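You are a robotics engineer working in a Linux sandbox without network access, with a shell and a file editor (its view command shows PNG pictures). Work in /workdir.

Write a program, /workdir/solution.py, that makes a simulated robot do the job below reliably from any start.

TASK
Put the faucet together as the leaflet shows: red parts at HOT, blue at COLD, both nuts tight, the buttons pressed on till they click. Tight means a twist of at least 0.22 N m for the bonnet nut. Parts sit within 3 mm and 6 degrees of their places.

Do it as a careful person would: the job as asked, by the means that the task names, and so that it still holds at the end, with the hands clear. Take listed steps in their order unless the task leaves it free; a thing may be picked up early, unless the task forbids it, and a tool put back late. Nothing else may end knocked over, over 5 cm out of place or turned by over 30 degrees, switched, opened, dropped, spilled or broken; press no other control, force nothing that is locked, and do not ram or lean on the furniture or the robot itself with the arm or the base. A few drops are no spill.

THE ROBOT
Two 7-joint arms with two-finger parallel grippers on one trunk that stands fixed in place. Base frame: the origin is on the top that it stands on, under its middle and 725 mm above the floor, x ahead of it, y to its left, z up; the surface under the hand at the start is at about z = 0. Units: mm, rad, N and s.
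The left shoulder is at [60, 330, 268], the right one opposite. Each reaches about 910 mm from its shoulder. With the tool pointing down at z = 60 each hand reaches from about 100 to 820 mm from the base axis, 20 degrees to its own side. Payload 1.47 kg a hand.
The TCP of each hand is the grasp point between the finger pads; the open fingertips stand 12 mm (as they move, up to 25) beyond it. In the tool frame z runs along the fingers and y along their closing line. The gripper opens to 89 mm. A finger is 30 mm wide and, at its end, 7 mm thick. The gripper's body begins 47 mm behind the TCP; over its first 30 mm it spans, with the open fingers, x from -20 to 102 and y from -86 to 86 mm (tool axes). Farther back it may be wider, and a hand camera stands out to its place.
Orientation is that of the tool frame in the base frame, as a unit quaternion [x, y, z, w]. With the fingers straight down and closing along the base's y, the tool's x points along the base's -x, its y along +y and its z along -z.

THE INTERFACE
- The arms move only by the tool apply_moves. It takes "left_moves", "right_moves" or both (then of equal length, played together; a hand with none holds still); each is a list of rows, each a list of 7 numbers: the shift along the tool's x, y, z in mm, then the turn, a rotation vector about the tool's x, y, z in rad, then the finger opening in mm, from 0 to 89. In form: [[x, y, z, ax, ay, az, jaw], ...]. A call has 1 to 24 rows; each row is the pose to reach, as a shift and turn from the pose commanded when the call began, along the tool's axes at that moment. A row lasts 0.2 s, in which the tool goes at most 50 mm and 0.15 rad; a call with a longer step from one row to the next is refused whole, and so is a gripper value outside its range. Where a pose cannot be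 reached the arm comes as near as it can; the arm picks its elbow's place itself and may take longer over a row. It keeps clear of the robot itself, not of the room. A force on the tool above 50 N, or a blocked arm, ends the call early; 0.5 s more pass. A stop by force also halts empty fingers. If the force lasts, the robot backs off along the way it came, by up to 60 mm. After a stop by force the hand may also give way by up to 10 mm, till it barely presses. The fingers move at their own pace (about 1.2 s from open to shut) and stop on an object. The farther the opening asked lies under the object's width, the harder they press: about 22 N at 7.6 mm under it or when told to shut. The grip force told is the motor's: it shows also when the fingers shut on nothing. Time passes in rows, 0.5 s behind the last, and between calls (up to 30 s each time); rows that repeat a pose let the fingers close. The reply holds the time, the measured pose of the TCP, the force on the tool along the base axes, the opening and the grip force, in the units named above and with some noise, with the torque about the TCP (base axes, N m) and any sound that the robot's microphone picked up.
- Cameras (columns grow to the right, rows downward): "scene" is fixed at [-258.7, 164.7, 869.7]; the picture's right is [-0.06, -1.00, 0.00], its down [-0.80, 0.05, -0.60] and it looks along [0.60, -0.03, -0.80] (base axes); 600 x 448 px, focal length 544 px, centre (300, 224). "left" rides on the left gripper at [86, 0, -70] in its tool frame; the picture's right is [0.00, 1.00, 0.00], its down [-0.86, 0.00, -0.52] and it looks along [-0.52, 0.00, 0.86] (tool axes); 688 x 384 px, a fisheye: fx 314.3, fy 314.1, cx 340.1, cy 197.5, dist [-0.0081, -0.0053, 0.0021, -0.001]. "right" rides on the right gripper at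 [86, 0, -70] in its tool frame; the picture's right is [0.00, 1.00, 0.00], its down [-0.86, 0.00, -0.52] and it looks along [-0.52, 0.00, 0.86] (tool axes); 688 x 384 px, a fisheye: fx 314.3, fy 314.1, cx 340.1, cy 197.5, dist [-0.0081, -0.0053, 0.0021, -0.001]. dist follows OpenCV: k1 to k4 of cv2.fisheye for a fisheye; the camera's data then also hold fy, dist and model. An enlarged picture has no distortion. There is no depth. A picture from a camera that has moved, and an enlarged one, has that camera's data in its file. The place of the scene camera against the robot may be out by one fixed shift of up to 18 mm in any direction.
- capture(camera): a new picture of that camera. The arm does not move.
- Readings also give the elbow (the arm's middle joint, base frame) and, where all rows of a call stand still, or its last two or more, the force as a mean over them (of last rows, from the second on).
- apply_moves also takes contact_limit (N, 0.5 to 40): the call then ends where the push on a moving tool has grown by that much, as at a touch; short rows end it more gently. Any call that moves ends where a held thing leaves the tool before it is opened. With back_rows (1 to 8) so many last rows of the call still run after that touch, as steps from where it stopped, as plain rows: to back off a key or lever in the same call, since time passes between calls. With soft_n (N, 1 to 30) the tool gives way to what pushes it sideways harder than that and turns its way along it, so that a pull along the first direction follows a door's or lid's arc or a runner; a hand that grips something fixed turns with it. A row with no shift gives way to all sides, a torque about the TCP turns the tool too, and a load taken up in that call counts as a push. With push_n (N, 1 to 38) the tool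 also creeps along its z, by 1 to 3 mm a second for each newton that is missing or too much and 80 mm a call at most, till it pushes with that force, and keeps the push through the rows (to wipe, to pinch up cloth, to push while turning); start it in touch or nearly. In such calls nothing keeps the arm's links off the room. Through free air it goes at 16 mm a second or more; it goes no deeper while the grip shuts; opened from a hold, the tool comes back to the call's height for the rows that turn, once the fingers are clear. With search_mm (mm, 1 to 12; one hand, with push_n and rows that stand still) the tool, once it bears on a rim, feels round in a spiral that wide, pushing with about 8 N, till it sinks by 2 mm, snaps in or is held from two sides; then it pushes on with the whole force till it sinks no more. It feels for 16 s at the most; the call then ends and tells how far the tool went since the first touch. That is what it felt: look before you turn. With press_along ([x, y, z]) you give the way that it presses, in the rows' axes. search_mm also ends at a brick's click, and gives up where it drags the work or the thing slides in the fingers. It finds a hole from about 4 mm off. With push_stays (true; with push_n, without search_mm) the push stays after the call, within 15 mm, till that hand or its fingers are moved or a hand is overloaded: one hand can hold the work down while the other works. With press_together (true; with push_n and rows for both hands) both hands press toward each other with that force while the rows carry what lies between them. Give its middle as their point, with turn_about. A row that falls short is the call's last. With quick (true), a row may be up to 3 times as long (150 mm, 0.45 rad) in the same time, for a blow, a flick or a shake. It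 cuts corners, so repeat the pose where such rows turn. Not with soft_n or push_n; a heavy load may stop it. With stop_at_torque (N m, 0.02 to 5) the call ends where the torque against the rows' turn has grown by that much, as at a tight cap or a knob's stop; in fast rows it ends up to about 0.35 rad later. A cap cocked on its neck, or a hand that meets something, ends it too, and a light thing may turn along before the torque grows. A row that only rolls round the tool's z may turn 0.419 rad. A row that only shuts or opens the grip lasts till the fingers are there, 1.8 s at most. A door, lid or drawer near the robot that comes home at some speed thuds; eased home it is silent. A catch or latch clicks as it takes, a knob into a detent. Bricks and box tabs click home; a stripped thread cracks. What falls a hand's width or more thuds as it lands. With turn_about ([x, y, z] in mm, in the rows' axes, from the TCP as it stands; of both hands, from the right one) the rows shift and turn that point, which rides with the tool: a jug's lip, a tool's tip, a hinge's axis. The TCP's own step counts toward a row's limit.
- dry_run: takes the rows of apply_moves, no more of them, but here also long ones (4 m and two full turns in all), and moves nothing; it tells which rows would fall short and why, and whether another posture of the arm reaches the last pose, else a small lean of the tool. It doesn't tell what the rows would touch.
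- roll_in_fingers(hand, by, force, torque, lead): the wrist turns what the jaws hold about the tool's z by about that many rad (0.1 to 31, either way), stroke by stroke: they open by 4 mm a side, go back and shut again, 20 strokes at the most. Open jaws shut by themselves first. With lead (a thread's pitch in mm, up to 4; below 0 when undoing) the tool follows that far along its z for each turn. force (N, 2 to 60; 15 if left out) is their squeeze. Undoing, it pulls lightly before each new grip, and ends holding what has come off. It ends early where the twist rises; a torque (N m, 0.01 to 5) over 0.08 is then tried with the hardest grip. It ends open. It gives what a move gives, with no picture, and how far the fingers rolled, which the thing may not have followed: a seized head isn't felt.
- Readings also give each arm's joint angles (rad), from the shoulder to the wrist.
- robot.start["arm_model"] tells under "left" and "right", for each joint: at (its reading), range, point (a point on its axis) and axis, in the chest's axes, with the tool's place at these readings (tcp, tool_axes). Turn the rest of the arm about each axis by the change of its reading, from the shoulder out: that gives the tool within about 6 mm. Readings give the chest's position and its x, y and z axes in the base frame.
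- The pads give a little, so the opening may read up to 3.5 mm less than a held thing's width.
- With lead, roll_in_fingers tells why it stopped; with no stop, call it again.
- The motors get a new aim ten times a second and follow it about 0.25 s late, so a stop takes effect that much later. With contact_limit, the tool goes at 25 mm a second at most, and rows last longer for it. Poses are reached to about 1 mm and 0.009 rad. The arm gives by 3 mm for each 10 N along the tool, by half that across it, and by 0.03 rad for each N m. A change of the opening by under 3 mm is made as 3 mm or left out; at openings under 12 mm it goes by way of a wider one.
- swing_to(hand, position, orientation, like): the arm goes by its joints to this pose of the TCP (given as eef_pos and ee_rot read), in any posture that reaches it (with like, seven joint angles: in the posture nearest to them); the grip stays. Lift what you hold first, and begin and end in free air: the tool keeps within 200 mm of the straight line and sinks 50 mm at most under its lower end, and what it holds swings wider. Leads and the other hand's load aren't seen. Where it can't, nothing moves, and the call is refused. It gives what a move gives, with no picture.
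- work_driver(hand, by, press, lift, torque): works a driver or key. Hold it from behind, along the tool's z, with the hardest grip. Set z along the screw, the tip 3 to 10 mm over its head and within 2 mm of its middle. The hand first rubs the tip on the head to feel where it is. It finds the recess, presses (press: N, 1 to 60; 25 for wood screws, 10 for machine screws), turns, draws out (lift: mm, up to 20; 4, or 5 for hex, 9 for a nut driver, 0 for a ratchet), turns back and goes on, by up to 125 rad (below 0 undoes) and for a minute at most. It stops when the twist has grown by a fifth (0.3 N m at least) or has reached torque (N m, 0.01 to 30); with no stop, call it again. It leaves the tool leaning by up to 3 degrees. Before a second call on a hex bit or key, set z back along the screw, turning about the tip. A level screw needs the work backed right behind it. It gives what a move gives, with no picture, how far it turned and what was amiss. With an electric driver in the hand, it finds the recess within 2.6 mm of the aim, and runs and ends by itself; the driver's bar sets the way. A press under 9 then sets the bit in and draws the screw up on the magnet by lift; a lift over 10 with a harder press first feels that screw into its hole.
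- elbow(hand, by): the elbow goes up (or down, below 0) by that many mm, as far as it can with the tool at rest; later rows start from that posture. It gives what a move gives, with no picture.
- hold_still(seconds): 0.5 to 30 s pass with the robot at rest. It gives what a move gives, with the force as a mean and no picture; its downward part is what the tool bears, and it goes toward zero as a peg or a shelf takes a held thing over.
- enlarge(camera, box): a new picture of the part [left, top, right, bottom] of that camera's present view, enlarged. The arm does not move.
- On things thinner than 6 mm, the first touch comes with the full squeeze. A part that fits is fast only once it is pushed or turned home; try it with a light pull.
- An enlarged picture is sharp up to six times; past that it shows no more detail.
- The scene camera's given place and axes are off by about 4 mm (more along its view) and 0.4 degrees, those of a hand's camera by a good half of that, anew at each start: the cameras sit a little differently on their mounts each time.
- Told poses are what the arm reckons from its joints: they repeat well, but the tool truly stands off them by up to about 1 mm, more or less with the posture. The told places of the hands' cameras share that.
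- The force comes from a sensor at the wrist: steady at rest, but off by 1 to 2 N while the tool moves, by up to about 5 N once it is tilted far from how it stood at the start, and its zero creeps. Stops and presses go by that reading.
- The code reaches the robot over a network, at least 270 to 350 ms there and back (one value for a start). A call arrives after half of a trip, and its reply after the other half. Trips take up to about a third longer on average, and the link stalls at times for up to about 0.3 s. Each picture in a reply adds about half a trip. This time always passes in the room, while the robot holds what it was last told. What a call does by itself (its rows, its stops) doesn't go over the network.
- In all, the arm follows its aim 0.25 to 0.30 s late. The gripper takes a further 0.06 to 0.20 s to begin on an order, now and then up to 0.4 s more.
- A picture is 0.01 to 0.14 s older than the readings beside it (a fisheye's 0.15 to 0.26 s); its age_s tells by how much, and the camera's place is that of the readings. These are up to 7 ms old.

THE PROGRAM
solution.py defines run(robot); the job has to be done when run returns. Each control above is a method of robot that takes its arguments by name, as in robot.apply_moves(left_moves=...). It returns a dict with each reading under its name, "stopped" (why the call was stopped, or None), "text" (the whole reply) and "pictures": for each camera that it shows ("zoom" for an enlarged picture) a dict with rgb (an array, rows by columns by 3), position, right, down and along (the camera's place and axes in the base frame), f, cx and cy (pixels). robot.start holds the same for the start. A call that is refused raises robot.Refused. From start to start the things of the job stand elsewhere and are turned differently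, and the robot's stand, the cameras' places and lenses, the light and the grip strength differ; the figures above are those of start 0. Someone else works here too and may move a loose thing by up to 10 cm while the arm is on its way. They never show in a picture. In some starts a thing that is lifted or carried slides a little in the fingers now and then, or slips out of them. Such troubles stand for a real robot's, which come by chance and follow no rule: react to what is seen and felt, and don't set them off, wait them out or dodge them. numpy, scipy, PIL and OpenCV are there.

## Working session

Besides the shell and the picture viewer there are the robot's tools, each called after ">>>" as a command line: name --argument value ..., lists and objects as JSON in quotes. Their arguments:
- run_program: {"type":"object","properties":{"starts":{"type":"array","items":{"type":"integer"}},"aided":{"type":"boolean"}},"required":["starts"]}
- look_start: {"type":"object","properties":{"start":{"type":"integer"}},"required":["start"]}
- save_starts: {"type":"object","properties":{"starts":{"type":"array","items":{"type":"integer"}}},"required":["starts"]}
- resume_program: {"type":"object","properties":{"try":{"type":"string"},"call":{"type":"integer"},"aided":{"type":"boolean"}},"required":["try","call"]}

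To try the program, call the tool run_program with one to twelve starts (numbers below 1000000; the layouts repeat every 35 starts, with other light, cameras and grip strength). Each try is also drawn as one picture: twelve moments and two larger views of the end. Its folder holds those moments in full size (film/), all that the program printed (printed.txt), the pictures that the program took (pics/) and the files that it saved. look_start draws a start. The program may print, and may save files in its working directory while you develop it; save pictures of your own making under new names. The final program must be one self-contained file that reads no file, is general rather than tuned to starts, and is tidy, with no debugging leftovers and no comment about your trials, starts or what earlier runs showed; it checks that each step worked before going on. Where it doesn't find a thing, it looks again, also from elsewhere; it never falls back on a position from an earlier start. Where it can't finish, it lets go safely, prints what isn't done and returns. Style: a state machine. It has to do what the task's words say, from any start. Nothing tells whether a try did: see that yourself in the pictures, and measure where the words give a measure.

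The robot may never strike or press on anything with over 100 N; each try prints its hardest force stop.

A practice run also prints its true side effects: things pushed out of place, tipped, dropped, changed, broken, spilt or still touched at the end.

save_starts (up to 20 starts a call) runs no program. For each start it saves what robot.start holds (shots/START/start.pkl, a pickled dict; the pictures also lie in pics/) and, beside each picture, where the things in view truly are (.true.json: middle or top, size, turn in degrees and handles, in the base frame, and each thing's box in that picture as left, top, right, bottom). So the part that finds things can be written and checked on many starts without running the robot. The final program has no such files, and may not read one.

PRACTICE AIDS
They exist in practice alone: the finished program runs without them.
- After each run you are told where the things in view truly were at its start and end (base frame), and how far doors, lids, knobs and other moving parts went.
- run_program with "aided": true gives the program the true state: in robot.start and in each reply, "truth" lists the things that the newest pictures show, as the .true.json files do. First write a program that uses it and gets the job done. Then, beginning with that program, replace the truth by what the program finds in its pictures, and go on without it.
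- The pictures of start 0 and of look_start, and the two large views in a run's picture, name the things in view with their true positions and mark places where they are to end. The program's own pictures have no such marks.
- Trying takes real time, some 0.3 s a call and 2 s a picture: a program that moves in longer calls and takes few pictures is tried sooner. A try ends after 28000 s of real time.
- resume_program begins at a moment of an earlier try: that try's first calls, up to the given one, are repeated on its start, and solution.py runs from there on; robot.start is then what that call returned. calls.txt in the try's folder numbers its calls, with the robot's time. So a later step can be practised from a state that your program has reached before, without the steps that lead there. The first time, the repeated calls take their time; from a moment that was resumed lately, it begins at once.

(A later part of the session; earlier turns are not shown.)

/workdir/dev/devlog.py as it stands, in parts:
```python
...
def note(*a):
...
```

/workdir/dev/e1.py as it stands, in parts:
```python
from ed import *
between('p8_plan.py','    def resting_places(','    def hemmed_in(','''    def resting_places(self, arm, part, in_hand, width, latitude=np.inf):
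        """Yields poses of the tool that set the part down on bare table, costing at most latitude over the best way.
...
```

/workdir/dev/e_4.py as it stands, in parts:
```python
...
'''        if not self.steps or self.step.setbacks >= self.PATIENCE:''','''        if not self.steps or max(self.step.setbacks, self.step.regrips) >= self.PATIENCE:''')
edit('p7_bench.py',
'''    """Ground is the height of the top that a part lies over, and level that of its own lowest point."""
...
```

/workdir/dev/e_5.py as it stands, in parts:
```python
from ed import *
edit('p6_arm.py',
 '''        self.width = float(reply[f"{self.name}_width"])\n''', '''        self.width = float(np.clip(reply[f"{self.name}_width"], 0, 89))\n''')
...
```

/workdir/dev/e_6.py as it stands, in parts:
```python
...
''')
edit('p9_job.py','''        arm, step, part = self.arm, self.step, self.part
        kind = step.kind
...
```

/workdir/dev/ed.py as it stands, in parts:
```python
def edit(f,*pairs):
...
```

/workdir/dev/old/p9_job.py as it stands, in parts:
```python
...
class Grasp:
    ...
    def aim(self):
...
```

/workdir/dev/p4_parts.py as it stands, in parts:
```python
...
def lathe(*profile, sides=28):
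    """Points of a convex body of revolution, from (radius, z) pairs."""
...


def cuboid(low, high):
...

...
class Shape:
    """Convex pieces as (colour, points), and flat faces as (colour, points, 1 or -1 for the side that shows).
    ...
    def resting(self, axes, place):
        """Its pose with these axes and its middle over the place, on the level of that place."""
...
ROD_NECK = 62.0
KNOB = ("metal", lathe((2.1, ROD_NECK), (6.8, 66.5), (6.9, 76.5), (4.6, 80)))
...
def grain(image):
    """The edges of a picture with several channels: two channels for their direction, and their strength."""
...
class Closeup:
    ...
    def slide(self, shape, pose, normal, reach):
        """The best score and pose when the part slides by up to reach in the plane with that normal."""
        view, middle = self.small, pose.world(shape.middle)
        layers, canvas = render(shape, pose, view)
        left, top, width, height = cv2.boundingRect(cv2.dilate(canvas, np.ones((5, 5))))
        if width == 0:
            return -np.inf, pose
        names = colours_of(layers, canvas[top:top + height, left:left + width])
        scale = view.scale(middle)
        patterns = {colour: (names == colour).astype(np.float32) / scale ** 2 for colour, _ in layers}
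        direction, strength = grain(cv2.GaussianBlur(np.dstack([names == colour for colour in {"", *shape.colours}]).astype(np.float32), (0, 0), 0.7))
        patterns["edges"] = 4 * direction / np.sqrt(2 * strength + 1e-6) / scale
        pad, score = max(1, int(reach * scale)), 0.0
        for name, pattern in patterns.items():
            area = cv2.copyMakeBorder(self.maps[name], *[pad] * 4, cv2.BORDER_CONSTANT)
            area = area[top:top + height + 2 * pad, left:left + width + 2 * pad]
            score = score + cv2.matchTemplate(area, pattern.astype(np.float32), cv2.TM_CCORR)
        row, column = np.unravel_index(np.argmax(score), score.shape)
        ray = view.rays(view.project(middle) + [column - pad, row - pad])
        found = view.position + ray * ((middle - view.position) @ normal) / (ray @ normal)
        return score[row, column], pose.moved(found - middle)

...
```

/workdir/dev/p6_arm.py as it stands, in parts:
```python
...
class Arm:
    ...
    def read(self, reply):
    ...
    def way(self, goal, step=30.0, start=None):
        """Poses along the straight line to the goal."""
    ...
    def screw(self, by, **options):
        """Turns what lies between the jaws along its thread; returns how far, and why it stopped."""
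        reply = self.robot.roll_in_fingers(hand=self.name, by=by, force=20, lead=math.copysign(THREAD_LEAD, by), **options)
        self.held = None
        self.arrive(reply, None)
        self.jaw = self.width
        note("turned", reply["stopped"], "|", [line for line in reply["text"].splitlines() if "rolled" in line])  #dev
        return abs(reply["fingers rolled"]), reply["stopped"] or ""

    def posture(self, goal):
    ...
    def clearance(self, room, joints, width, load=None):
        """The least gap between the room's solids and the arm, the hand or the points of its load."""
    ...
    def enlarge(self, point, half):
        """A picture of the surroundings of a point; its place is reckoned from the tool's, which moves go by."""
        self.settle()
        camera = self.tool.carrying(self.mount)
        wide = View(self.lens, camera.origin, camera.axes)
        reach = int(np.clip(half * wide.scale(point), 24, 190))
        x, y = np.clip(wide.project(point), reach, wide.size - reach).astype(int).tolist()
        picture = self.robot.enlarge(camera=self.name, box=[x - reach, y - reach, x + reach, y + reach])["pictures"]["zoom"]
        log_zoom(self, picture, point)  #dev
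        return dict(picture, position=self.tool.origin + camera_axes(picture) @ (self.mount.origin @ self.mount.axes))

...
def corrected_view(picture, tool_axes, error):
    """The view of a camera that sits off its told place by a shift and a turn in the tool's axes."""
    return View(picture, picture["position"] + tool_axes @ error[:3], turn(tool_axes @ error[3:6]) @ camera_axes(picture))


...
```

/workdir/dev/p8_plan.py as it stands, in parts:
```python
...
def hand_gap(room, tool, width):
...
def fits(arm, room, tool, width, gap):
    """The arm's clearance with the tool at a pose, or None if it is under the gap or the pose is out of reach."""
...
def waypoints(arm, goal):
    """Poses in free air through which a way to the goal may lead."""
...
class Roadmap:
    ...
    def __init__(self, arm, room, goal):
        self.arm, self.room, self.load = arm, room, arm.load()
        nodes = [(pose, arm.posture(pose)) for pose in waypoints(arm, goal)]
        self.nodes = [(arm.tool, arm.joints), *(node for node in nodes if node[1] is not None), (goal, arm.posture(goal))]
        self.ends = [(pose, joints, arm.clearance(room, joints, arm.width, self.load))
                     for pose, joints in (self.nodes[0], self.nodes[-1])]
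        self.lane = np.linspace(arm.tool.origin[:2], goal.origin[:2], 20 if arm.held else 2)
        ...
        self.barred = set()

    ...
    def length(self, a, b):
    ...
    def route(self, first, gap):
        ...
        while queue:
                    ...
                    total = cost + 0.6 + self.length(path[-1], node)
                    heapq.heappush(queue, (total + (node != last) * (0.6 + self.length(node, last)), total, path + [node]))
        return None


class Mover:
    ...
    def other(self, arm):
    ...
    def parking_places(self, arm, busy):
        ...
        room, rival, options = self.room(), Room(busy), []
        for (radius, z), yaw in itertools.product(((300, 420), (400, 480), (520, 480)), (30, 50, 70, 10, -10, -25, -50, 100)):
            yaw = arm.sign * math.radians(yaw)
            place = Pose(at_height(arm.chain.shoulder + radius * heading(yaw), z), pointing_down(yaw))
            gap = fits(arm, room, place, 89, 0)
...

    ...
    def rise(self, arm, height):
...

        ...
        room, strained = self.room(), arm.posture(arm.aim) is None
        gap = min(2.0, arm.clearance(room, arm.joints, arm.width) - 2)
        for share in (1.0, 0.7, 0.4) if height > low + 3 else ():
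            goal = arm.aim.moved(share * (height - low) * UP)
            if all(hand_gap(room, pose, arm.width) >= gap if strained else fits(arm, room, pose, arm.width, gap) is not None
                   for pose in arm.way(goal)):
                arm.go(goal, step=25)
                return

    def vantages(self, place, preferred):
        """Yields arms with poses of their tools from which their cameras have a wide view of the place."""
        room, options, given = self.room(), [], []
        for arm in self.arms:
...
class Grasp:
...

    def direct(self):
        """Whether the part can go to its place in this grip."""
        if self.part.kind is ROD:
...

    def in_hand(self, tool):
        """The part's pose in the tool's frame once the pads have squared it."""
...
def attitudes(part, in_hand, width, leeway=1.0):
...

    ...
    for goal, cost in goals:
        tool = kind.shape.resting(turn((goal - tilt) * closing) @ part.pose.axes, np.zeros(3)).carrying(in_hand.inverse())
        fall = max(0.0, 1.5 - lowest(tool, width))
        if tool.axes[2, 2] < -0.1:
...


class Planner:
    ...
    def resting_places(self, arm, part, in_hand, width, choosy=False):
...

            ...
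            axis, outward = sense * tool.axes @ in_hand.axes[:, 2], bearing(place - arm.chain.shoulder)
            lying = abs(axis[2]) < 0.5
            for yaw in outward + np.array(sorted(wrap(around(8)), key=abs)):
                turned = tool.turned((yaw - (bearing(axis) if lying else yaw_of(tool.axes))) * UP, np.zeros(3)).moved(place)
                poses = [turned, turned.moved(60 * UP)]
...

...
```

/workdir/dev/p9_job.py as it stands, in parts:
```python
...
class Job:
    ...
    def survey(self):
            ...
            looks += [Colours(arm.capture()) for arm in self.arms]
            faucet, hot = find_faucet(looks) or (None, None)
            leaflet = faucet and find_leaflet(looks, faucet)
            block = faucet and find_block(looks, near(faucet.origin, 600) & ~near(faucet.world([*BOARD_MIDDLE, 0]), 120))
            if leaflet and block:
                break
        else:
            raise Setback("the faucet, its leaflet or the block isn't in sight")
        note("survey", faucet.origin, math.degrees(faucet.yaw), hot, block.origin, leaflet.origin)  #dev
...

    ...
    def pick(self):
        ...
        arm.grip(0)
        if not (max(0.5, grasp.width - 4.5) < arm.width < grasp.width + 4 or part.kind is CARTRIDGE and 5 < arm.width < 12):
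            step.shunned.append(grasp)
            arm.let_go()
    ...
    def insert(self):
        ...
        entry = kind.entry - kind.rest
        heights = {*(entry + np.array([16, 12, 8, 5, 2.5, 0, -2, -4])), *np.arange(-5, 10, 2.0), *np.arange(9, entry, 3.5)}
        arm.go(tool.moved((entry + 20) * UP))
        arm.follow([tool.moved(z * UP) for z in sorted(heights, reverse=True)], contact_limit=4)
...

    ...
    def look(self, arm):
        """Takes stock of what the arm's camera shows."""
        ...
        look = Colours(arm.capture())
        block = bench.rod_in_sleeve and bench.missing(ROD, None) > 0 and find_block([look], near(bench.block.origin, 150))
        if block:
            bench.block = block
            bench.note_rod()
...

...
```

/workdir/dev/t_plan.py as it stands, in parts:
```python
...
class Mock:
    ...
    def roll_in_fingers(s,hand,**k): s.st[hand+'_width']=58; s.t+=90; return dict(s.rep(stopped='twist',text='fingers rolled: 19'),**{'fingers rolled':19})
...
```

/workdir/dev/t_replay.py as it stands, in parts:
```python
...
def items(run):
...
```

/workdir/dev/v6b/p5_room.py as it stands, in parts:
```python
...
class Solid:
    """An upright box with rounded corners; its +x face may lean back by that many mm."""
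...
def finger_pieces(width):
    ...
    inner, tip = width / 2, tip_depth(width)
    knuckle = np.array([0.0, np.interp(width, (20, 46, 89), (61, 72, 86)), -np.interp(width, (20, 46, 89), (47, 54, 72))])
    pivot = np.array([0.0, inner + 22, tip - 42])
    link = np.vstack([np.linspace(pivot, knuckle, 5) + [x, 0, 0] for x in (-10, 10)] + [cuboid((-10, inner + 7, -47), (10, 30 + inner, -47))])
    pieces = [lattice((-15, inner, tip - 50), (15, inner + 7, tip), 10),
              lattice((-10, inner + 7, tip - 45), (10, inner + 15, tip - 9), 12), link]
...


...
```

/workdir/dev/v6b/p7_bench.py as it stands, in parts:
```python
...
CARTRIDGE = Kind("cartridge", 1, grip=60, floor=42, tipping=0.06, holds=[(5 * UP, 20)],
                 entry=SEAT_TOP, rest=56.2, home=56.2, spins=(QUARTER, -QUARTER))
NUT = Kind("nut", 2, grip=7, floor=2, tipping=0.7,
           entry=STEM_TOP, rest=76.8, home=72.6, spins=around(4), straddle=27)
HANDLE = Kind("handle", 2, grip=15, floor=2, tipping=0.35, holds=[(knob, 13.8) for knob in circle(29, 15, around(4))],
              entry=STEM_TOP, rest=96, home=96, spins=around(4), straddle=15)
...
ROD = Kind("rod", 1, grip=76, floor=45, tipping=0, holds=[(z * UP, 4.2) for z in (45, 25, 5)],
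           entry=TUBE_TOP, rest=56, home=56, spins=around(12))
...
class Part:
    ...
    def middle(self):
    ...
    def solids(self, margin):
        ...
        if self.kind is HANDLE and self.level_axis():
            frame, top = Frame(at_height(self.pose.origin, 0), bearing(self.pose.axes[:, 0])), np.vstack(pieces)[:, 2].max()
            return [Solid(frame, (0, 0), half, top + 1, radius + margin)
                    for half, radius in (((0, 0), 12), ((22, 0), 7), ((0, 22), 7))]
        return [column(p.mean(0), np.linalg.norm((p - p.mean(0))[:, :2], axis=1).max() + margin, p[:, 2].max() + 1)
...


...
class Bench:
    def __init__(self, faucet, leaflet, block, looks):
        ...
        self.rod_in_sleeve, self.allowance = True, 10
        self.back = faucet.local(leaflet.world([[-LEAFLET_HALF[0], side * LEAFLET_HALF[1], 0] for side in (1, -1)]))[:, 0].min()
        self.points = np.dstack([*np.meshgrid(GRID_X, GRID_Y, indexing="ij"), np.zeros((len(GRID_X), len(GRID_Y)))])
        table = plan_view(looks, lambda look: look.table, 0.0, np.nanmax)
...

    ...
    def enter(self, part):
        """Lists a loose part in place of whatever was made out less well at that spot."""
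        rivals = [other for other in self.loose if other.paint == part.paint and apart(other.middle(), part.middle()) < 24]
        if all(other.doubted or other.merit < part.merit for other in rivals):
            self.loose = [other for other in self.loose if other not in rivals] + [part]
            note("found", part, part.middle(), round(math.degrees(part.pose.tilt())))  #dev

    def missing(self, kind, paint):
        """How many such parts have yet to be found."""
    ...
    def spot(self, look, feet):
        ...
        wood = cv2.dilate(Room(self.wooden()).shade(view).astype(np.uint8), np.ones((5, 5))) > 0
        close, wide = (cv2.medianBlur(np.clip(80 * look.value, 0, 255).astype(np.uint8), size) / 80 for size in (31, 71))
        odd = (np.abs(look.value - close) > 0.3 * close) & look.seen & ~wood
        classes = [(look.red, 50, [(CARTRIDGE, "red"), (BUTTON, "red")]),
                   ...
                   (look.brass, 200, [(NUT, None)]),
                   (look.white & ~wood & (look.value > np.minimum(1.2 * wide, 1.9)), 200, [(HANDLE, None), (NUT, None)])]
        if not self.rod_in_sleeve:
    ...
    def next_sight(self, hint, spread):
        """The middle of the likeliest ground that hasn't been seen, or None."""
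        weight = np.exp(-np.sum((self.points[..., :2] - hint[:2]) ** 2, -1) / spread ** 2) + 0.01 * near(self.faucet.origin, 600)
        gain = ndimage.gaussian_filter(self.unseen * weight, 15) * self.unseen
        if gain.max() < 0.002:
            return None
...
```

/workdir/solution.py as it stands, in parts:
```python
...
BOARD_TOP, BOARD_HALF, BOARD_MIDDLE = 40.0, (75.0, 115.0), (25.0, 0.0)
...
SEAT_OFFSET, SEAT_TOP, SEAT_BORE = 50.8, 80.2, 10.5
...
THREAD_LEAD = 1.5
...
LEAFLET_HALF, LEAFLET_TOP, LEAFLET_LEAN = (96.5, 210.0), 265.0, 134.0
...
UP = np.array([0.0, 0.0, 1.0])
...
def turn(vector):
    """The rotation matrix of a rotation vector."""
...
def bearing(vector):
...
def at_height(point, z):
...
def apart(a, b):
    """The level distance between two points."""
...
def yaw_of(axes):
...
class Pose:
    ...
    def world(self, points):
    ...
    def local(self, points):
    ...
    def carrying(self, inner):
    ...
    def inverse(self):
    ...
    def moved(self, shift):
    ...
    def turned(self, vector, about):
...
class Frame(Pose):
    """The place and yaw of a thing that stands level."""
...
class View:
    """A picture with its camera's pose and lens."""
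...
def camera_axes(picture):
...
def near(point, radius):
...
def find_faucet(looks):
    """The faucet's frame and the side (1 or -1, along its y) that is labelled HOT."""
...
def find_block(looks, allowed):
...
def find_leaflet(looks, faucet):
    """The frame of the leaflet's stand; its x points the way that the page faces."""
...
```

```bash
cd /workdir/dev; cat p1_geom.py p3_survey.py
```

```text
import contextlib
import copy
import functools
import heapq
import itertools
import math

import cv2
import numpy as np
from scipy import ndimage
from scipy.optimize import least_squares
from scipy.spatial.transform import Rotation

# --------------------------------------------------------------------------
# Sizes of the things (mm). The faucet's frame lies between its seats, x along the spout.
# --------------------------------------------------------------------------

BOARD_TOP, BOARD_HALF, BOARD_MIDDLE = 40.0, (75.0, 115.0), (25.0, 0.0)
LABEL_AHEAD, LABEL_HALF = 52.0, (12.0, 26.0)
SEAT_OFFSET, SEAT_TOP, SEAT_BORE = 50.8, 80.2, 10.5
ROD_BEHIND, TUBE_TOP = -17.0, 92.0
THREAD_LEAD = 1.5
BLOCK_TOP, BLOCK_HALF, BLOCK_HOLE, BLOCK_ROD = 24.0, (70.0, 55.0), (40.0, -27.0), (0.0, 30.0)
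LEAFLET_HALF, LEAFLET_TOP, LEAFLET_LEAN = (96.5, 210.0), 265.0, 134.0

# --------------------------------------------------------------------------
# Geometry (mm and rad; base frame unless told otherwise)
# --------------------------------------------------------------------------

UP = np.array([0.0, 0.0, 1.0])
QUARTER = math.pi / 2


def wrap(angle, period=2 * math.pi):
    return (angle + period / 2) % period - period / 2


def turn(vector):
    """The rotation matrix of a rotation vector."""
    return cv2.Rodrigues(np.asarray(vector, float))[0]


def rotvec(matrix):
    return Rotation.from_matrix(matrix).as_rotvec()


def spin(angle):
    return turn([0.0, 0.0, angle])


def heading(angle):
    return np.array([math.cos(angle), math.sin(angle), 0.0])


def bearing(vector):
    return math.atan2(vector[1], vector[0])


def unit(vector):
    return vector / np.linalg.norm(vector, axis=-1, keepdims=True)


def at_height(point, z):
    return np.array([point[0], point[1], z], float)


def apart(a, b):
    """The level distance between two points."""
    return math.hypot(a[0] - b[0], a[1] - b[1])


def pointing_down(yaw, pitch=0.0):
    """Tool axes with the camera's side toward yaw; pitch swings the tips that way."""
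    return spin(yaw) @ np.diag([1.0, -1.0, -1.0]) @ turn([0.0, pitch, 0.0])


def yaw_of(axes):
    return bearing(axes[:, 1]) + QUARTER


def circle(radius, z, angles):
    angles = np.asarray(angles, float)
    return np.column_stack([radius * np.cos(angles), radius * np.sin(angles),
                            np.full(len(angles), float(z))])


def around(count):
    return np.arange(count) * 2 * math.pi / count


class Pose:
    """A place and a set of axes (the columns of a matrix)."""

    def __init__(self, origin, axes):
        self.origin, self.axes = np.array(origin, float), np.array(axes, float)

    def world(self, points):
        return self.origin + np.asarray(points, float) @ self.axes.T

    def local(self, points):
        return (np.asarray(points, float) - self.origin) @ self.axes

    def carrying(self, inner):
        return Pose(self.world(inner.origin), self.axes @ inner.axes)

    def inverse(self):
        return Pose(-self.origin @ self.axes, self.axes.T)

    def moved(self, shift):
        return Pose(self.origin + shift, self.axes)

    def turned(self, vector, about):
        rotation = turn(vector)
        return Pose(about + rotation @ (self.origin - about), rotation @ self.axes)

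    def angle_to(self, other):
        return np.linalg.norm(rotvec(self.axes.T @ other.axes))

    def distance_to(self, other):
        return np.linalg.norm(self.origin - other.origin)

    def tilt(self):
        return math.acos(np.clip(self.axes[2, 2], -1, 1))


class Frame(Pose):
    """The place and yaw of a thing that stands level."""

    def __init__(self, origin, yaw):
        super().__init__(origin, spin(yaw))
        self.yaw = float(yaw)

    def local_grid(self):
        x, y = np.meshgrid(GRID_X - self.origin[0], GRID_Y - self.origin[1], indexing="ij")
        return x * self.axes[0, 0] + y * self.axes[1, 0], x * self.axes[0, 1] + y * self.axes[1, 1]


class View:
    """A picture with its camera's pose and lens."""

    def __init__(self, picture, position=None, axes=None):
        self.rgb = np.asarray(picture["rgb"])
        self.position = np.array(picture["position"] if position is None else position, float)
        self.axes = camera_axes(picture) if axes is None else axes
        self.focal = np.array([picture["f"], picture.get("fy", picture["f"])], float)
        self.centre = np.array([picture["cx"], picture["cy"]], float) - 0.5
        self.bend = picture["dist"] if picture.get("model") == "fisheye" else None
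        self.size = np.array(self.rgb.shape[1::-1])

    def reduced(self, factor):
        small = copy.copy(self)
        small.size = self.size // factor
        small.rgb = cv2.resize(self.rgb, tuple(small.size.tolist()), interpolation=cv2.INTER_AREA)
        small.focal, small.centre = self.focal / factor, (self.centre + 0.5) / factor - 0.5
        return small

    def _stretch(self, angle):
        return 1 + sum(k * angle ** (2 * i + 2) for i, k in enumerate(self.bend))

    def project(self, points):
        local = (np.asarray(points, float) - self.position) @ self.axes
        side, depth = local[..., :2], local[..., 2:]
        if self.bend is None:
            return self.centre + self.focal * side / np.maximum(depth, 1e-3)
        radius = np.linalg.norm(side, axis=-1, keepdims=True) + 1e-9
        angle = np.arctan2(radius, depth)
        return self.centre + self.focal * side / radius * angle * self._stretch(np.minimum(angle, 1.4))

    def rays(self, pixels):
        side = (np.asarray(pixels, float) - self.centre) / self.focal
        if self.bend is None:
            depth = np.ones(side.shape[:-1] + (1,))
        else:
            radius = np.linalg.norm(side, axis=-1, keepdims=True) + 1e-9
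            angle = radius
            for _ in range(4):
                angle = radius / self._stretch(angle)
            side, depth = side / radius * np.sin(angle), np.cos(angle)
        return unit(np.concatenate([side, depth], -1)) @ self.axes.T

    def on_level(self, pixels, z):
        """Where the rays of these pixels meet the level plane at height z."""
        rays = self.rays(pixels)
        return self.position + rays * (z - self.position[2]) / np.minimum(rays[..., 2:], -0.02)

    def shows(self, pixels, margin=0.0):
        return np.all((pixels >= margin) & (pixels <= self.size - 1 - margin), axis=-1)

    def scale(self, point):
        """Pixels to the mm at a point."""
        offset = np.asarray(point, float) - self.position
        return self.focal[0] / (offset @ self.axes[:, 2] if self.bend is None else np.linalg.norm(offset))


def camera_axes(picture):
    axes = np.column_stack([picture[key] for key in ("right", "down", "along")])
    return Rotation.from_matrix(axes).as_matrix()


def sample(image, pixels):
    """The image's values at pixel positions of any shape."""
    flat = np.asarray(pixels, np.float32).reshape(-1, 2)
    count = len(flat)
    flat = np.resize(flat, (count // 1024 + 1, 1024, 2))
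    values = cv2.remap(image, flat, None, cv2.INTER_LINEAR, borderMode=cv2.BORDER_REPLICATE)
    return values.reshape((-1,) + image.shape[2:])[:count].reshape(np.shape(pixels)[:-1] + image.shape[2:])


# --------------------------------------------------------------------------
# Finding things in wide pictures
# --------------------------------------------------------------------------

CELL = 4.0
GRID_X, GRID_Y = np.arange(-160.0, 1000.0, CELL), np.arange(-760.0, 760.0, CELL)


class Colours:
    """Masks of the job's colours in a view, judged against the grey of the table top."""

    def __init__(self, view, grey=None):
        self.view = view
        rgb = cv2.GaussianBlur(view.rgb.astype(np.float32), (0, 0), 0.6)
        self.grey = table_grey(rgb[::4, ::4], 150) if grey is None else grey
        tone = self.grey.mean()
        cast = (self.grey - tone) * np.minimum(1, rgb.mean(-1, keepdims=True) / tone)
        self.level = np.maximum(rgb - cast, 0) / tone
        self.hue, self.chroma, self.value = cv2.split(cv2.cvtColor(self.level, cv2.COLOR_RGB2HSV))
        hue, chroma, value = self.hue, self.chroma, self.value
        self.red = ((hue < 14) | (hue > 335)) & (chroma > 0.42) & (value > 0.4)
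        self.blue = (hue > 200) & (hue < 250) & (chroma > 0.42) & (value > 0.4)
        self.brass = (hue > 20) & (hue < 70) & (value > 0.45) & (
            (chroma > 0.55) | ((chroma > 0.25) & (hue > 45) & (value > 2)))
        self.white = (chroma < 0.25) & (value > 1.55)
        self.wood = (hue > 20) & (hue < 60) & (chroma > 0.2) & (value > 1.3)
        self.light = value > 1.55
        self.table = (chroma < 0.3) & (value < 1.55)
        self.seen = cv2.erode(cv2.dilate((value > 0.42).astype(np.uint8), np.ones((9, 9))), np.ones((17, 17))) > 0


def table_grey(rgb, ceiling):
    pixels = rgb.reshape(-1, 3).astype(np.float32)
    top, low = pixels.max(1), pixels.min(1)
    plain = pixels[(low > 24) & (top < ceiling) & (top - low < 0.3 * top)]
    return np.median(plain, 0).astype(np.float32) if len(plain) > 50 else np.full(3, 85, np.float32)


def plan_view(looks, mask, z, blend=np.nanmean):
    """A map of the level z: in how many of the views a mask holds there; nan where none sees."""
    points = np.dstack([*np.meshgrid(GRID_X, GRID_Y, indexing="ij"), np.full((len(GRID_X), len(GRID_Y)), z)])
    layers = []
    for look in looks:
        pixels = look.view.project(points)
        layer = sample(mask(look).astype(np.float32), pixels)
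        layer[~(look.view.shows(pixels) & (sample(look.seen.astype(np.uint8), pixels) > 0))] = np.nan
        layers.append(layer)
    layers = np.array(layers)
    unseen = np.isnan(layers).all(0)
    layers[:, unseen] = 0
    return np.where(unseen, np.nan, blend(layers, axis=0))


def best_placing(terms, yaws, extent, allowed=None):
    """The score, place and yaw at which a pattern suits the maps best.

    Each term is (map, zone, weight); zone(x, y) tells which points of the thing's
    own frame belong to it."""
    steps = np.arange(-int(extent / CELL), int(extent / CELL) + 1) * CELL
    dx, dy = np.meshgrid(steps, steps, indexing="ij")
    maps = [np.nan_to_num(chart, nan=0.4).astype(np.float32) for chart, _, _ in terms]
    best = (-np.inf, None, None)
    for yaw in yaws:
        x, y = dx * math.cos(yaw) + dy * math.sin(yaw), dy * math.cos(yaw) - dx * math.sin(yaw)
        score = 0.0
        for chart, (_, zone, weight) in zip(maps, terms):
            kernel = zone(x, y).astype(np.float32)
            score = score + weight * cv2.filter2D(chart, -1, kernel / kernel.sum(), borderType=cv2.BORDER_CONSTANT)
        if allowed is not None:
            score = np.where(allowed, score, -np.inf)
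        i, j = np.unravel_index(np.argmax(score), score.shape)
        if score[i, j] > best[0]:
            best = (float(score[i, j]), np.array([GRID_X[i], GRID_Y[j], 0.0]), yaw)
    return best


def find_placing(terms, yaws, extent, allowed=None):
    step = yaws[1] - yaws[0]
    _, _, yaw = best_placing(terms, yaws, extent, allowed)
    score, place, yaw = best_placing(terms, yaw + step * np.linspace(-0.75, 0.75, 7), extent, allowed)
    return score, Frame(place, yaw)


def within(x, y, half, middle=(0.0, 0.0), grow=0.0):
    return (np.abs(x - middle[0]) < half[0] + grow) & (np.abs(y - middle[1]) < half[1] + grow)


def near(point, radius):
    return np.hypot(GRID_X[:, None] - point[0], GRID_Y[None, :] - point[1]) < radius


def find_faucet(looks):
    """The faucet's frame and the side (1 or -1, along its y) that is labelled HOT."""
    light = plan_view(looks, lambda c: c.light, BOARD_TOP)
    labels = {colour: plan_view(looks, mask, BOARD_TOP) for colour, mask in (
        ("red", lambda c: c.light & (c.level[..., 0] > 1.2 * c.level[..., 1]) & ((c.hue < 20) | (c.hue > 320))),
        ("blue", lambda c: c.level[..., 2] > 1.08 * c.level[..., 0]))}
    seats = plan_view(looks, lambda c: c.brass, SEAT_TOP)

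    def board(x, y, grow):
        return within(x, y, BOARD_HALF, BOARD_MIDDLE, grow)

    score, frame = find_placing([
        (light, lambda x, y: board(x, y, 0) & ~board(x, y, -16), 1.0),
        (light, lambda x, y: board(x, y, 16) & ~board(x, y, 0), -1.0),
        (light, lambda x, y: board(x, y, 0), 0.5),
        (seats, lambda x, y: np.abs(np.hypot(x, np.abs(y) - SEAT_OFFSET) - 13) < 4, 0.5),
    ], around(45), 175)
    if score < 1.0:
        return None
    evidence = 0.0
    for side in (1, -1):
        x, y = frame.local_grid()
        zone = within(x, y, LABEL_HALF, (LABEL_AHEAD, side * SEAT_OFFSET))
        evidence += side * np.nansum((labels["red"] - labels["blue"])[zone])
    return frame, 1 if evidence > 0 else -1


def find_block(looks, allowed):
    light = plan_view(looks, lambda c: c.light, BLOCK_TOP)
    wood = plan_view(looks, lambda c: c.wood, BLOCK_TOP, np.nanmax)

    def block(x, y, grow):
        return within(x, y, BLOCK_HALF, grow=grow)

    score, frame = find_placing([
        (wood, lambda x, y: block(x, y, 0), 0.3),
        (light, lambda x, y: block(x, y, 0), 0.5),
        (light, lambda x, y: block(x, y, 0) & ~block(x, y, -12), 0.5),
        (light, lambda x, y: block(x, y, 14) & ~block(x, y, 0), -1.0),
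        (light, lambda x, y: np.hypot(np.abs(x) - BLOCK_HOLE[0], y - BLOCK_HOLE[1]) < 9, -0.3),
    ], around(45), 110, allowed)
    return frame if score > 0.6 else None


def find_leaflet(looks, faucet):
    """The frame of the leaflet's stand; its x points the way that the page faces."""
    light = plan_view(looks, lambda c: ~c.table, 0.0, np.nanmin)
    depth, half = LEAFLET_HALF

    def front(x, y, grow):
        return within(x, y, (depth / 2, half), (depth / 2, 0), grow)

    x, y = faucet.local_grid()
    score, frame = find_placing([
        (light, lambda x, y: front(x, y, 0) & (x > depth - 20), 1.0),
        (light, lambda x, y: front(x, y, 16) & (x > depth) & (np.abs(y) < half), -1.0),
        (light, lambda x, y: front(x, y, 0) & (np.abs(y) > half - 24), 0.5),
        (light, lambda x, y: front(x, y, 24) & (np.abs(y) > half), -0.5),
    ], faucet.yaw + np.radians(np.arange(-48, 49, 6)), 270, (x < -100) & (np.hypot(x, y) < 520))
    return frame if score > 0.6 else None
```

```bash
cd /workdir/dev; sed -n '1,24p;52,100p;330,440p' p4_parts.py
```

```text
# --------------------------------------------------------------------------
# The parts' shapes. A part's frame has its origin in the middle of its foot and z along its axis.
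# --------------------------------------------------------------------------

def lathe(*profile, sides=28):
    """Points of a convex body of revolution, from (radius, z) pairs."""
    return np.vstack([circle(radius, z, around(sides)) for radius, z in profile])


def cuboid(low, high):
    return np.array([[x, y, z] for x in (low[0], high[0]) for y in (low[1], high[1])
                     for z in (low[2], high[2])], float)


def square(half, z):
    return circle(half * math.sqrt(2), z, around(4) + QUARTER / 2)


def handle_arms():
    level = turn([0.0, QUARTER, 0.0])
    pieces = (lathe((4.8, 9), (4.8, 17), sides=12), lathe((4.8, 17), (6.9, 21), (6.9, 25.2), (3.4, 28), sides=12))
    return [("white", (piece @ level.T + 15.0 * UP) @ spin(yaw).T) for yaw in around(4) for piece in pieces]



ROD_NECK = 62.0
KNOB = ("metal", lathe((2.1, ROD_NECK), (6.8, 66.5), (6.9, 76.5), (4.6, 80)))
SHAPES = {
    "cartridge": Shape(
        [("white", lathe((9.0, 0), (10.0, 1.5), (10.0, 20.5))),
         ("white", lathe((10.0, 20.5), (10.0, 24))),
         ("paint", cuboid((-2.5, 10, 20.5), (2.5, 13.7, 24))),
         ("paint", cuboid((-2.5, -13.7, 20.5), (2.5, -10, 24))),
         ("paint", lathe((13.9, 24), (13.9, 26.5))),
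         ("paint", lathe((9.6, 26.5), (9.6, 38.5), (8.6, 39.5))),
         ("brass", np.vstack([square(4, 39.5), square(4, 66.5), square(3, 69)]))],
        [("brass", square(3, 69), 1)],
        [(102, 0), (102, 90), (81, 0), (81, 90)], math.pi),
    "nut": Shape(
        [("brass", lathe((19.3, 0), (19.2, 11.5), (19.0, 14.3)))],
        [("brass", lathe((18.7, 14.4)), 1), ("hole", lathe((10.5, 14.4)), 1),
         ("brass", lathe((16.0, 0)), -1), ("hole", lathe((10.5, 12.3)), -1)],
        [(180, 0), (90, 0)]),
    "handle": Shape(
        [("white", lathe((12.0, 0), (11.9, 23.5), (11.3, 24)))] + handle_arms(),
        [("hole", square(4.3, 24), 1), ("hole", square(4.3, 0), -1)],
        [(180, 0), (48, 45), (101, 45), (90, 0)], QUARTER),
    "button": Shape(
        [("paint", lathe((9.4, 0), (9.3, 9.8), (7.3, 12.3)))],
        [("letter", lathe((5.5, 12.3)), 1)],
        [(180, 0), (90, 0)]),
    "rod": Shape([("metal", lathe((2.1, 0), (2.1, ROD_NECK), sides=12)), KNOB], rests=[(86, 0)]),
    "rod in sleeve": Shape([("brass", lathe((6.0, 19), (6.0, 35))), ("metal", lathe((2.1, 35), (2.1, ROD_NECK))), KNOB]),
}


# --------------------------------------------------------------------------
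# Fitting a shape to an enlarged picture: coarsely by colours and edges, then finely by edges
# --------------------------------------------------------------------------

def fill_hull(canvas, pixels, value):
    hull = cv2.convexHull(np.round(np.clip(pixels, -2000, 4000) * 16).astype(np.int32))
    cv2.fillConvexPoly(canvas, hull, value, cv2.LINE_8, 4)


def render(shape, pose, view):
    """The pieces and faces that show, from far to near, and a picture of their numbers (from 1)."""
    eye = pose.local(view.position)

    def depth(piece):
        middle = piece[1].mean(0)
        return round(abs(middle[2] - eye[2]), 1), np.linalg.norm(middle - eye)

        return max(matches, key=lambda match: match.score)

    def fit_gripped(self, shape, tool, width, pose, freedoms=None):
        """The match of a part between the pads; unless told otherwise it may only be off across them."""
        across, closing, _ = tool.axes.T
        freedoms = [*(freedoms or [freedom(1.5 * across)]), freedom(0.6 * closing),
                    freedom(rotation=0.05 * (shape.period == QUARTER) * pose.axes[:, 2])]

        def visible(points):
            between = np.abs(tool.local(points)[:, 1]) < width / 2 - 0.5
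            return between | (sample(self.fingers, self.view.project(points)) == 0)

        return self.refine(shape, pose, freedoms, visible)

    def fit_carried(self, shape, tool, width, former, pivot, stiffness):
        """The pose of a part that may have sagged, or slid any way, from its former pose between the pads.

        The less likely a slide, the better it has to fit; stiffness is that doubt for each rad of tilt."""
        across, closing, along = tool.axes.T
        steady = self.fit_gripped(shape, tool, width, former)
        drift = steady.pose.distance_to(former)
        note("steady", steady.support, (steady.pose.origin - former.origin) @ tool.axes)  #dev
        if steady.support > 0.75 and drift < 1.5:
            return steady.pose
        options = [(steady, 0.05 * max(0.0, drift - 1.5))]
        options += [(self.fit_gripped(shape, tool, width, former.moved(-depth * UP), [freedom(2 * UP)]), 0.03)
                    for depth in (2, 5, 8)]
        tilting = freedom(np.cross(0.1 * closing, former.world(shape.middle) - pivot), 0.1 * closing)
        starts = [former.turned(tilt * closing, pivot).moved(-depth * UP)
                  for tilt in np.radians(np.arange(-48, 49, 4)) for depth in np.arange(-3, 17, 1.5)]
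        trials = [(self.slide(shape, start, along, 1)[0], start) for start in starts]
        for _, start in [(0, former), *sorted(trials, key=lambda trial: -trial[0])[:5]]:
            options.append((self.fit_gripped(shape, tool, width, start, [freedom(3 * UP), tilting]), 0.05))
        trials = [self.slide(shape, start, along, 12) for start in starts[::3]]
        for _, start in sorted(trials, key=lambda trial: -trial[0])[:4]:
            free = [freedom(3 * across), freedom(3 * along), tilting]
            options.append((self.fit_gripped(shape, tool, width, start, free), 0.15))
        options = [(match.support + 0.1 * match.filled - doubt - stiffness * match.pose.angle_to(former), match)
                   for match, doubt in options if match.support > 0.55]
        for score, match in options: note("   option", score, match, (match.pose.world(former.local(pivot)) - pivot) @ tool.axes)  #dev
        return max(options, key=lambda option: option[0])[1].pose if options else former

    def by_lugs(self, shape, pose):
        """A cartridge's pose, or that pose a quarter turn on if the colour of the lugs speaks for it."""
        other = pose.turned(QUARTER * pose.axes[:, 2], pose.origin)
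        painted = [colours_of(*render(shape, option, self.small)) == "paint" for option in (pose, other)]
        lead = np.sum(self.maps["paint"] * (painted[1].astype(float) - painted[0]))
        note("lugs", lead / self.small.scale(pose.origin) ** 2)  #dev
        return other if lead > self.small.scale(pose.origin) ** 2 else pose


def letter_h(right, up):
    return (np.abs(right) < 3.85) & (np.abs(up) < 4.4) & ((np.abs(right) > 1.95) | (np.abs(up) < 0.8))


def letter_c(right, up):
    ring = (np.hypot(right / 4.2, up / 4.5) < 1) & (np.hypot(right / 2.35, up / 3.0) > 1)
    return ring & (np.abs(up - 0.15) > 0.4 * right + 0.45 * np.sign(right))


def read_letter(view, top, paint):
    """The yaw from which the letter on a button's top reads upright, or None if it shows no letter."""
    def disc(radius, step):
        x, y = np.meshgrid(*[np.arange(-radius, radius + step / 2, step)] * 2)
        return np.dstack([x, y, 0 * x])[np.hypot(x, y) <= radius]

    def standard(rows):
        return unit(rows - rows.mean(1, keepdims=True) + 1e-9)

    spots, yaws, letter = disc(6.0, 0.2), around(360), letter_h if paint == "red" else letter_c
    rgb = sample(view.rgb.astype(np.float32), view.project(top + disc(2.0, 0.2)[:, None] + spots))
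    patterns = np.array([letter(spots @ heading(yaw + QUARTER), -spots @ heading(yaw)) for yaw in yaws], float)
    fits = (standard(rgb.min(-1) / (rgb.max(-1) + 8)) @ standard(patterns).T).max(0)
    note("letter", paint, fits.max(), np.degrees(yaws[np.argmax(fits)]))  #dev
    return yaws[np.argmax(fits)] if fits.max() > 0.6 else None


def find_bore(view, guess, yaw):
    """The middle of a seat's dark opening near the guess, or None; thin bright lines inside it don't count."""
    rgb = cv2.GaussianBlur(view.rgb.astype(np.float32), (0, 0), 1.0)
    glow = np.sqrt(np.maximum(rgb[..., 0] - 0.5 * rgb[..., 2], 0) + 6)
    brush = cv2.getStructuringElement(cv2.MORPH_ELLIPSE, (2 * int(0.65 * view.scale(guess)) + 1,) * 2)
    glow = cv2.morphologyEx(glow, cv2.MORPH_OPEN, brush)
    angles = around(90)
    spokes = circle(1.0, 0.0, yaw + angles[np.abs(np.sin(angles)) > 0.4])
    steps = np.arange(-11, 11.1, 0.5)
    middles = guess + np.dstack([*np.meshgrid(steps, steps), np.zeros((len(steps), len(steps)))]).reshape(-1, 3)
    inner, outer = (sample(glow, view.project(middles[:, None] + r * spokes)) for r in (SEAT_BORE - 1, SEAT_BORE + 1))
    middle = middles[np.argmax(np.minimum(outer - inner, 4).mean(1))]
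    radii = SEAT_BORE + np.arange(-1.5, 1.51, 0.1)
    for _ in range(2):
        slope = np.gradient(sample(glow, view.project(middle + spokes[:, None] * radii[:, None])), axis=1)
        peak = np.maximum(slope - 0.6 * slope.max(1, keepdims=True), 0) + 1e-9
        edge = peak @ radii / peak.sum(1)
        fit = least_squares(lambda p: spokes[:, :2] @ p[:2] + p[2] - edge, [0, 0, SEAT_BORE], loss="cauchy", f_scale=0.1)
        middle = middle + [fit.x[0], fit.x[1], 0]
    note("bore", fit.x[2], np.mean(np.abs(fit.fun) < 0.3))  #dev
    return middle if np.mean(np.abs(fit.fun) < 0.3) > 0.55 and abs(fit.x[2] - SEAT_BORE) < 0.8 else None
```

```bash
cd /workdir/dev; grep -h "^ *[0-9.]* heard" ../runs/01[7-9]_*/log.txt ../runs/020_*/log.txt | sed 's/^ *[0-9.]* //' | sort | uniq -c; cat > e_7.py <<'EOF'
from ed import *
edit('p4_parts.py',
'''    "rod in sleeve": Shape([("brass", lathe((6.0, 19), (6.0, 35))), ("metal", lathe((2.1, 35), (2.1, ROD_NECK))), KNOB]),
''','''    "rod in sleeve": Shape(
        [("brass", lathe((6.0, 19), (6.0, 35))), ("metal", lathe((2.1, 35), (2.1, ROD_NECK))), KNOB]),
''',
'''        direction, strength = grain(cv2.GaussianBlur(np.dstack([names == colour for colour in {"", *shape.colours}]).astype(np.float32), (0, 0), 0.7))
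''','''        planes = np.dstack([names == colour for colour in {"", *shape.colours}]).astype(np.float32)
        direction, strength = grain(cv2.GaussianBlur(planes, (0, 0), 0.7))
''',
'''        fit = least_squares(lambda p: spokes[:, :2] @ p[:2] + p[2] - edge, [0, 0, SEAT_BORE], loss="cauchy", f_scale=0.1)
''','''        fit = least_squares(lambda ring, edge=edge: spokes[:, :2] @ ring[:2] + ring[2] - edge, [0, 0, SEAT_BORE],
                            loss="cauchy", f_scale=0.1)
''')
edit('p5_room.py',
'''    knuckle = np.array([0.0, np.interp(width, (20, 46, 89), (61, 72, 86)), -np.interp(width, (20, 46, 89), (47, 54, 72))])
''','''    knuckle = np.array([0.0, *(np.interp(width, (20, 46, 89), way) for way in ((61, 72, 86), (-47, -54, -72)))])
''',
'''    link = np.vstack([np.linspace(pivot, knuckle, 5) + [x, 0, 0] for x in (-10, 10)] + [cuboid((-10, inner + 7, -47), (10, 30 + inner, -47))])
''','''    link = np.vstack([*(np.linspace(pivot, knuckle, 5) + [x, 0, 0] for x in (-10, 10)),
                      cuboid((-10, inner + 7, -47), (10, inner + 30, -47))])
''')
edit('p6_arm.py',
'''        reply = self.robot.roll_in_fingers(hand=self.name, by=by, force=20, lead=math.copysign(THREAD_LEAD, by), **options)
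''','''        lead = math.copysign(THREAD_LEAD, by)
        reply = self.robot.roll_in_fingers(hand=self.name, by=by, force=20, lead=lead, **options)
''',
'''        picture = self.robot.enlarge(camera=self.name, box=[x - reach, y - reach, x + reach, y + reach])["pictures"]["zoom"]
''','''        box = [x - reach, y - reach, x + reach, y + reach]
        picture = self.robot.enlarge(camera=self.name, box=box)["pictures"]["zoom"]
''',
'''    return View(picture, picture["position"] + tool_axes @ error[:3], turn(tool_axes @ error[3:6]) @ camera_axes(picture))
''','''    axes = turn(tool_axes @ error[3:6]) @ camera_axes(picture)
    return View(picture, picture["position"] + tool_axes @ error[:3], axes)
''')
edit('p7_bench.py',
'''            frame, top = Frame(at_height(self.pose.origin, 0), bearing(self.pose.axes[:, 0])), np.vstack(pieces)[:, 2].max()
            return [Solid(frame, (0, 0), half, top + 1, radius + margin)
''','''            frame = Frame(at_height(self.pose.origin, 0), bearing(self.pose.axes[:, 0]))
            return [Solid(frame, (0, 0), half, np.vstack(pieces)[:, 2].max() + 1, radius + margin)
''',
'''        self.back = faucet.local(leaflet.world([[-LEAFLET_HALF[0], side * LEAFLET_HALF[1], 0] for side in (1, -1)]))[:, 0].min()
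''','''        corners = leaflet.world([[-LEAFLET_HALF[0], side * LEAFLET_HALF[1], 0] for side in (1, -1)])
        self.back = faucet.local(corners)[:, 0].min()
''',
'''        rivals = [other for other in self.loose if other.paint == part.paint and apart(other.middle(), part.middle()) < 24]
''','''        rivals = [other for other in self.loose
                  if other.paint == part.paint and apart(other.middle(), part.middle()) < 24]
''',
'''        close, wide = (cv2.medianBlur(np.clip(80 * look.value, 0, 255).astype(np.uint8), size) / 80 for size in (31, 71))
''','''        grey = np.clip(80 * look.value, 0, 255).astype(np.uint8)
        close, wide = (cv2.medianBlur(grey, size) / 80 for size in (31, 71))
        pale = look.white & ~wood & (look.value > np.minimum(1.2 * wide, 1.9))
''',
'''(look.white & ~wood & (look.value > np.minimum(1.2 * wide, 1.9)), 200, [(HANDLE, None), (NUT, None)])]''',
'''(pale, 200, [(HANDLE, None), (NUT, None)])]''',
'''        weight = np.exp(-np.sum((self.points[..., :2] - hint[:2]) ** 2, -1) / spread ** 2) + 0.01 * near(self.faucet.origin, 600)
''','''        weight = np.exp(-np.sum((self.points[..., :2] - hint[:2]) ** 2, -1) / spread ** 2)
        weight += 0.01 * near(self.faucet.origin, 600)
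''')
edit('p8_plan.py',
'''        nodes = [(pose, arm.posture(pose)) for pose in waypoints(arm, goal)]
        self.nodes = [(arm.tool, arm.joints), *(node for node in nodes if node[1] is not None), (goal, arm.posture(goal))]
''','''        nodes = [(pose, joints) for pose in waypoints(arm, goal) if (joints := arm.posture(pose)) is not None]
        self.nodes = [(arm.tool, arm.joints), *nodes, (goal, arm.posture(goal))]
''',
'''                    heapq.heappush(queue, (total + (node != last) * (0.6 + self.length(node, last)), total, path + [node]))
''','''                    ahead = (node != last) * (0.6 + self.length(node, last))
                    heapq.heappush(queue, (total + ahead, total, path + [node]))
''',
'''        for (radius, z), yaw in itertools.product(((300, 420), (400, 480), (520, 480)), (30, 50, 70, 10, -10, -25, -50, 100)):
            yaw = arm.sign * math.radians(yaw)
''','''        yaws = arm.sign * np.radians([30, 50, 70, 10, -10, -25, -50, 100])
        for (radius, z), yaw in itertools.product(((300, 420), (400, 480), (520, 480)), yaws):
''',
'''        gap = min(2.0, arm.clearance(room, arm.joints, arm.width) - 2)
        for share in (1.0, 0.7, 0.4) if height > low + 3 else ():
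            goal = arm.aim.moved(share * (height - low) * UP)
            if all(hand_gap(room, pose, arm.width) >= gap if strained else fits(arm, room, pose, arm.width, gap) is not None
                   for pose in arm.way(goal)):
''','''        gap = min(2.0, arm.clearance(room, arm.joints, arm.width) - 2)

        def free(pose):
            if strained:
                return hand_gap(room, pose, arm.width) >= gap
            return fits(arm, room, pose, arm.width, gap) is not None

        for share in (1.0, 0.7, 0.4) if height > low + 3 else ():
            goal = arm.aim.moved(share * (height - low) * UP)
            if all(map(free, arm.way(goal))):
''',
'''        tool = kind.shape.resting(turn((goal - tilt) * closing) @ part.pose.axes, np.zeros(3)).carrying(in_hand.inverse())
''','''        pose = kind.shape.resting(turn((goal - tilt) * closing) @ part.pose.axes, np.zeros(3))
        tool = pose.carrying(in_hand.inverse())
''',
'''            lying = abs(axis[2]) < 0.5
''','''            lying = abs(axis[2]) < 0.5
            facing = bearing(axis) if lying else yaw_of(tool.axes)
''',
'''tool.turned((yaw - (bearing(axis) if lying else yaw_of(tool.axes))) * UP, np.zeros(3))''','''tool.turned((yaw - facing) * UP, np.zeros(3))''',
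'''    def direct(self):
''','''    def holds_at(self, width):
        """Whether fingers that have shut to this width are on the part; a cartridge may have rolled."""
        rolled = self.part.kind is CARTRIDGE and 5 < width < 12
        return rolled or max(0.5, self.width - 4.5) < width < self.width + 4

    def direct(self):
''')
edit('p9_job.py',
'''            faucet, hot = find_faucet(looks) or (None, None)
            leaflet = faucet and find_leaflet(looks, faucet)
            block = faucet and find_block(looks, near(faucet.origin, 600) & ~near(faucet.world([*BOARD_MIDDLE, 0]), 120))
            if leaflet and block:
                break
''','''            faucet, hot = find_faucet(looks) or (None, None)
            if faucet:
                beside = near(faucet.origin, 600) & ~near(faucet.world([*BOARD_MIDDLE, 0]), 120)
                leaflet, block = find_leaflet(looks, faucet), find_block(looks, beside)
                if leaflet and block:
                    break
''',
'''        if not (max(0.5, grasp.width - 4.5) < arm.width < grasp.width + 4 or part.kind is CARTRIDGE and 5 < arm.width < 12):
''','''        if not grasp.holds_at(arm.width):
''',
'''        heights = {*(entry + np.array([16, 12, 8, 5, 2.5, 0, -2, -4])), *np.arange(-5, 10, 2.0), *np.arange(9, entry, 3.5)}
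''','''        heights = {entry + z for z in (16, 12, 8, 5, 2.5, 0, -2, -4)} | {*np.arange(9, entry, 3.5), *range(-5, 10, 2)}
''',
'''        block = bench.rod_in_sleeve and bench.missing(ROD, None) > 0 and find_block([look], near(bench.block.origin, 150))
        if block:
''','''        rod_lost = bench.rod_in_sleeve and bench.missing(ROD, None) > 0
        if rod_lost and (block := find_block([look], near(bench.block.origin, 150))):
''')
EOF
python3 e_7.py && python3 build.py final; awk 'length>120' ../solution.py; python3 - <<'EOF'
import ast,re,collections
s=open('/workdir/solution.py').read(); t=ast.parse(s)
names=collections.Counter(re.findall(r'[A-Za-z_]\w*',s))
print([n for n,c in names.items() if c==1 and (any(isinstance(x,(ast.FunctionDef,ast.ClassDef)) and x.name==n for x in ast.walk(t)) or any(isinstance(x,ast.Name) and x.id==n and isinstance(x.ctx,ast.Store) for x in ast.walk(t)) or any(isinstance(x,ast.Attribute) and x.attr==n and isinstance(x.ctx,ast.Store) for x in ast.walk(t)))])
for f in ast.walk(t):
    if isinstance(f,ast.FunctionDef):
        st={x.id for x in ast.walk(f) if isinstance(x,ast.Name) and isinstance(x.ctx,ast.Store)}|{a.arg for a in f.args.args}; ld={x.id for x in ast.walk(f) if isinstance(x,ast.Name) and isinstance(x.ctx,ast.Load)}
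        if st-ld-{'_','self'}: print(f.name,st-ld)
print('note(' in s, 'log_' in s, re.findall(r'.*#[^ \n-].*',s))
EOF
head -20 ../solution.py; OMP_NUM_THREADS=1 timeout 300 python3 t_plan.py 1 5 10 12 | cut -c1-250
```

```text
      1 heard 
     65 heard heard: snap
2324 lines
['run']
spot {'_', 'count'}
False False []
import contextlib
import copy
import functools
import heapq
import itertools
import math

import cv2
import numpy as np
from scipy import ndimage
from scipy.optimize import least_squares
from scipy.spatial.transform import Rotation

# --------------------------------------------------------------------------
# Sizes of the things (mm). The faucet's frame lies between its seats, x along the spout.
# --------------------------------------------------------------------------

BOARD_TOP, BOARD_HALF, BOARD_MIDDLE = 40.0, (75.0, 115.0), (25.0, 0.0)
LABEL_AHEAD, LABEL_HALF = 52.0, (12.0, 26.0)
SEAT_OFFSET, SEAT_TOP, SEAT_BORE = 50.8, 80.2, 10.5
The faucet is put together.
1 Rc(3) Rc(44) Rn(24) Rn(16) Rh(8) Rh(2) Rb(2) Rb(27) Lr(25) sim 436 swings 44 cpu 9 
The faucet is put together.
5 Rc(6) Lc(25) Rn(71) Rn(25) Rh(28) Rh(8) Rb(38) Rb(95) Rr(25) sim 453 swings 48 cpu 7 
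The faucet is put together.
10 Lc(35) Lc(5) Rn(31) Rn(41) Rh(29) Rh(9) Rb(29) Rb(82) Rr(25) sim 436 swings 45 cpu 8 
The faucet is put together.
12 Rc(35) Lc(5) Rn(70) Rn(82) Rh(24) Rh p30 s0(57) Rh(67) Rb(34) Lb(53) Lr(25) sim 453 swings 48 cpu 8 
```

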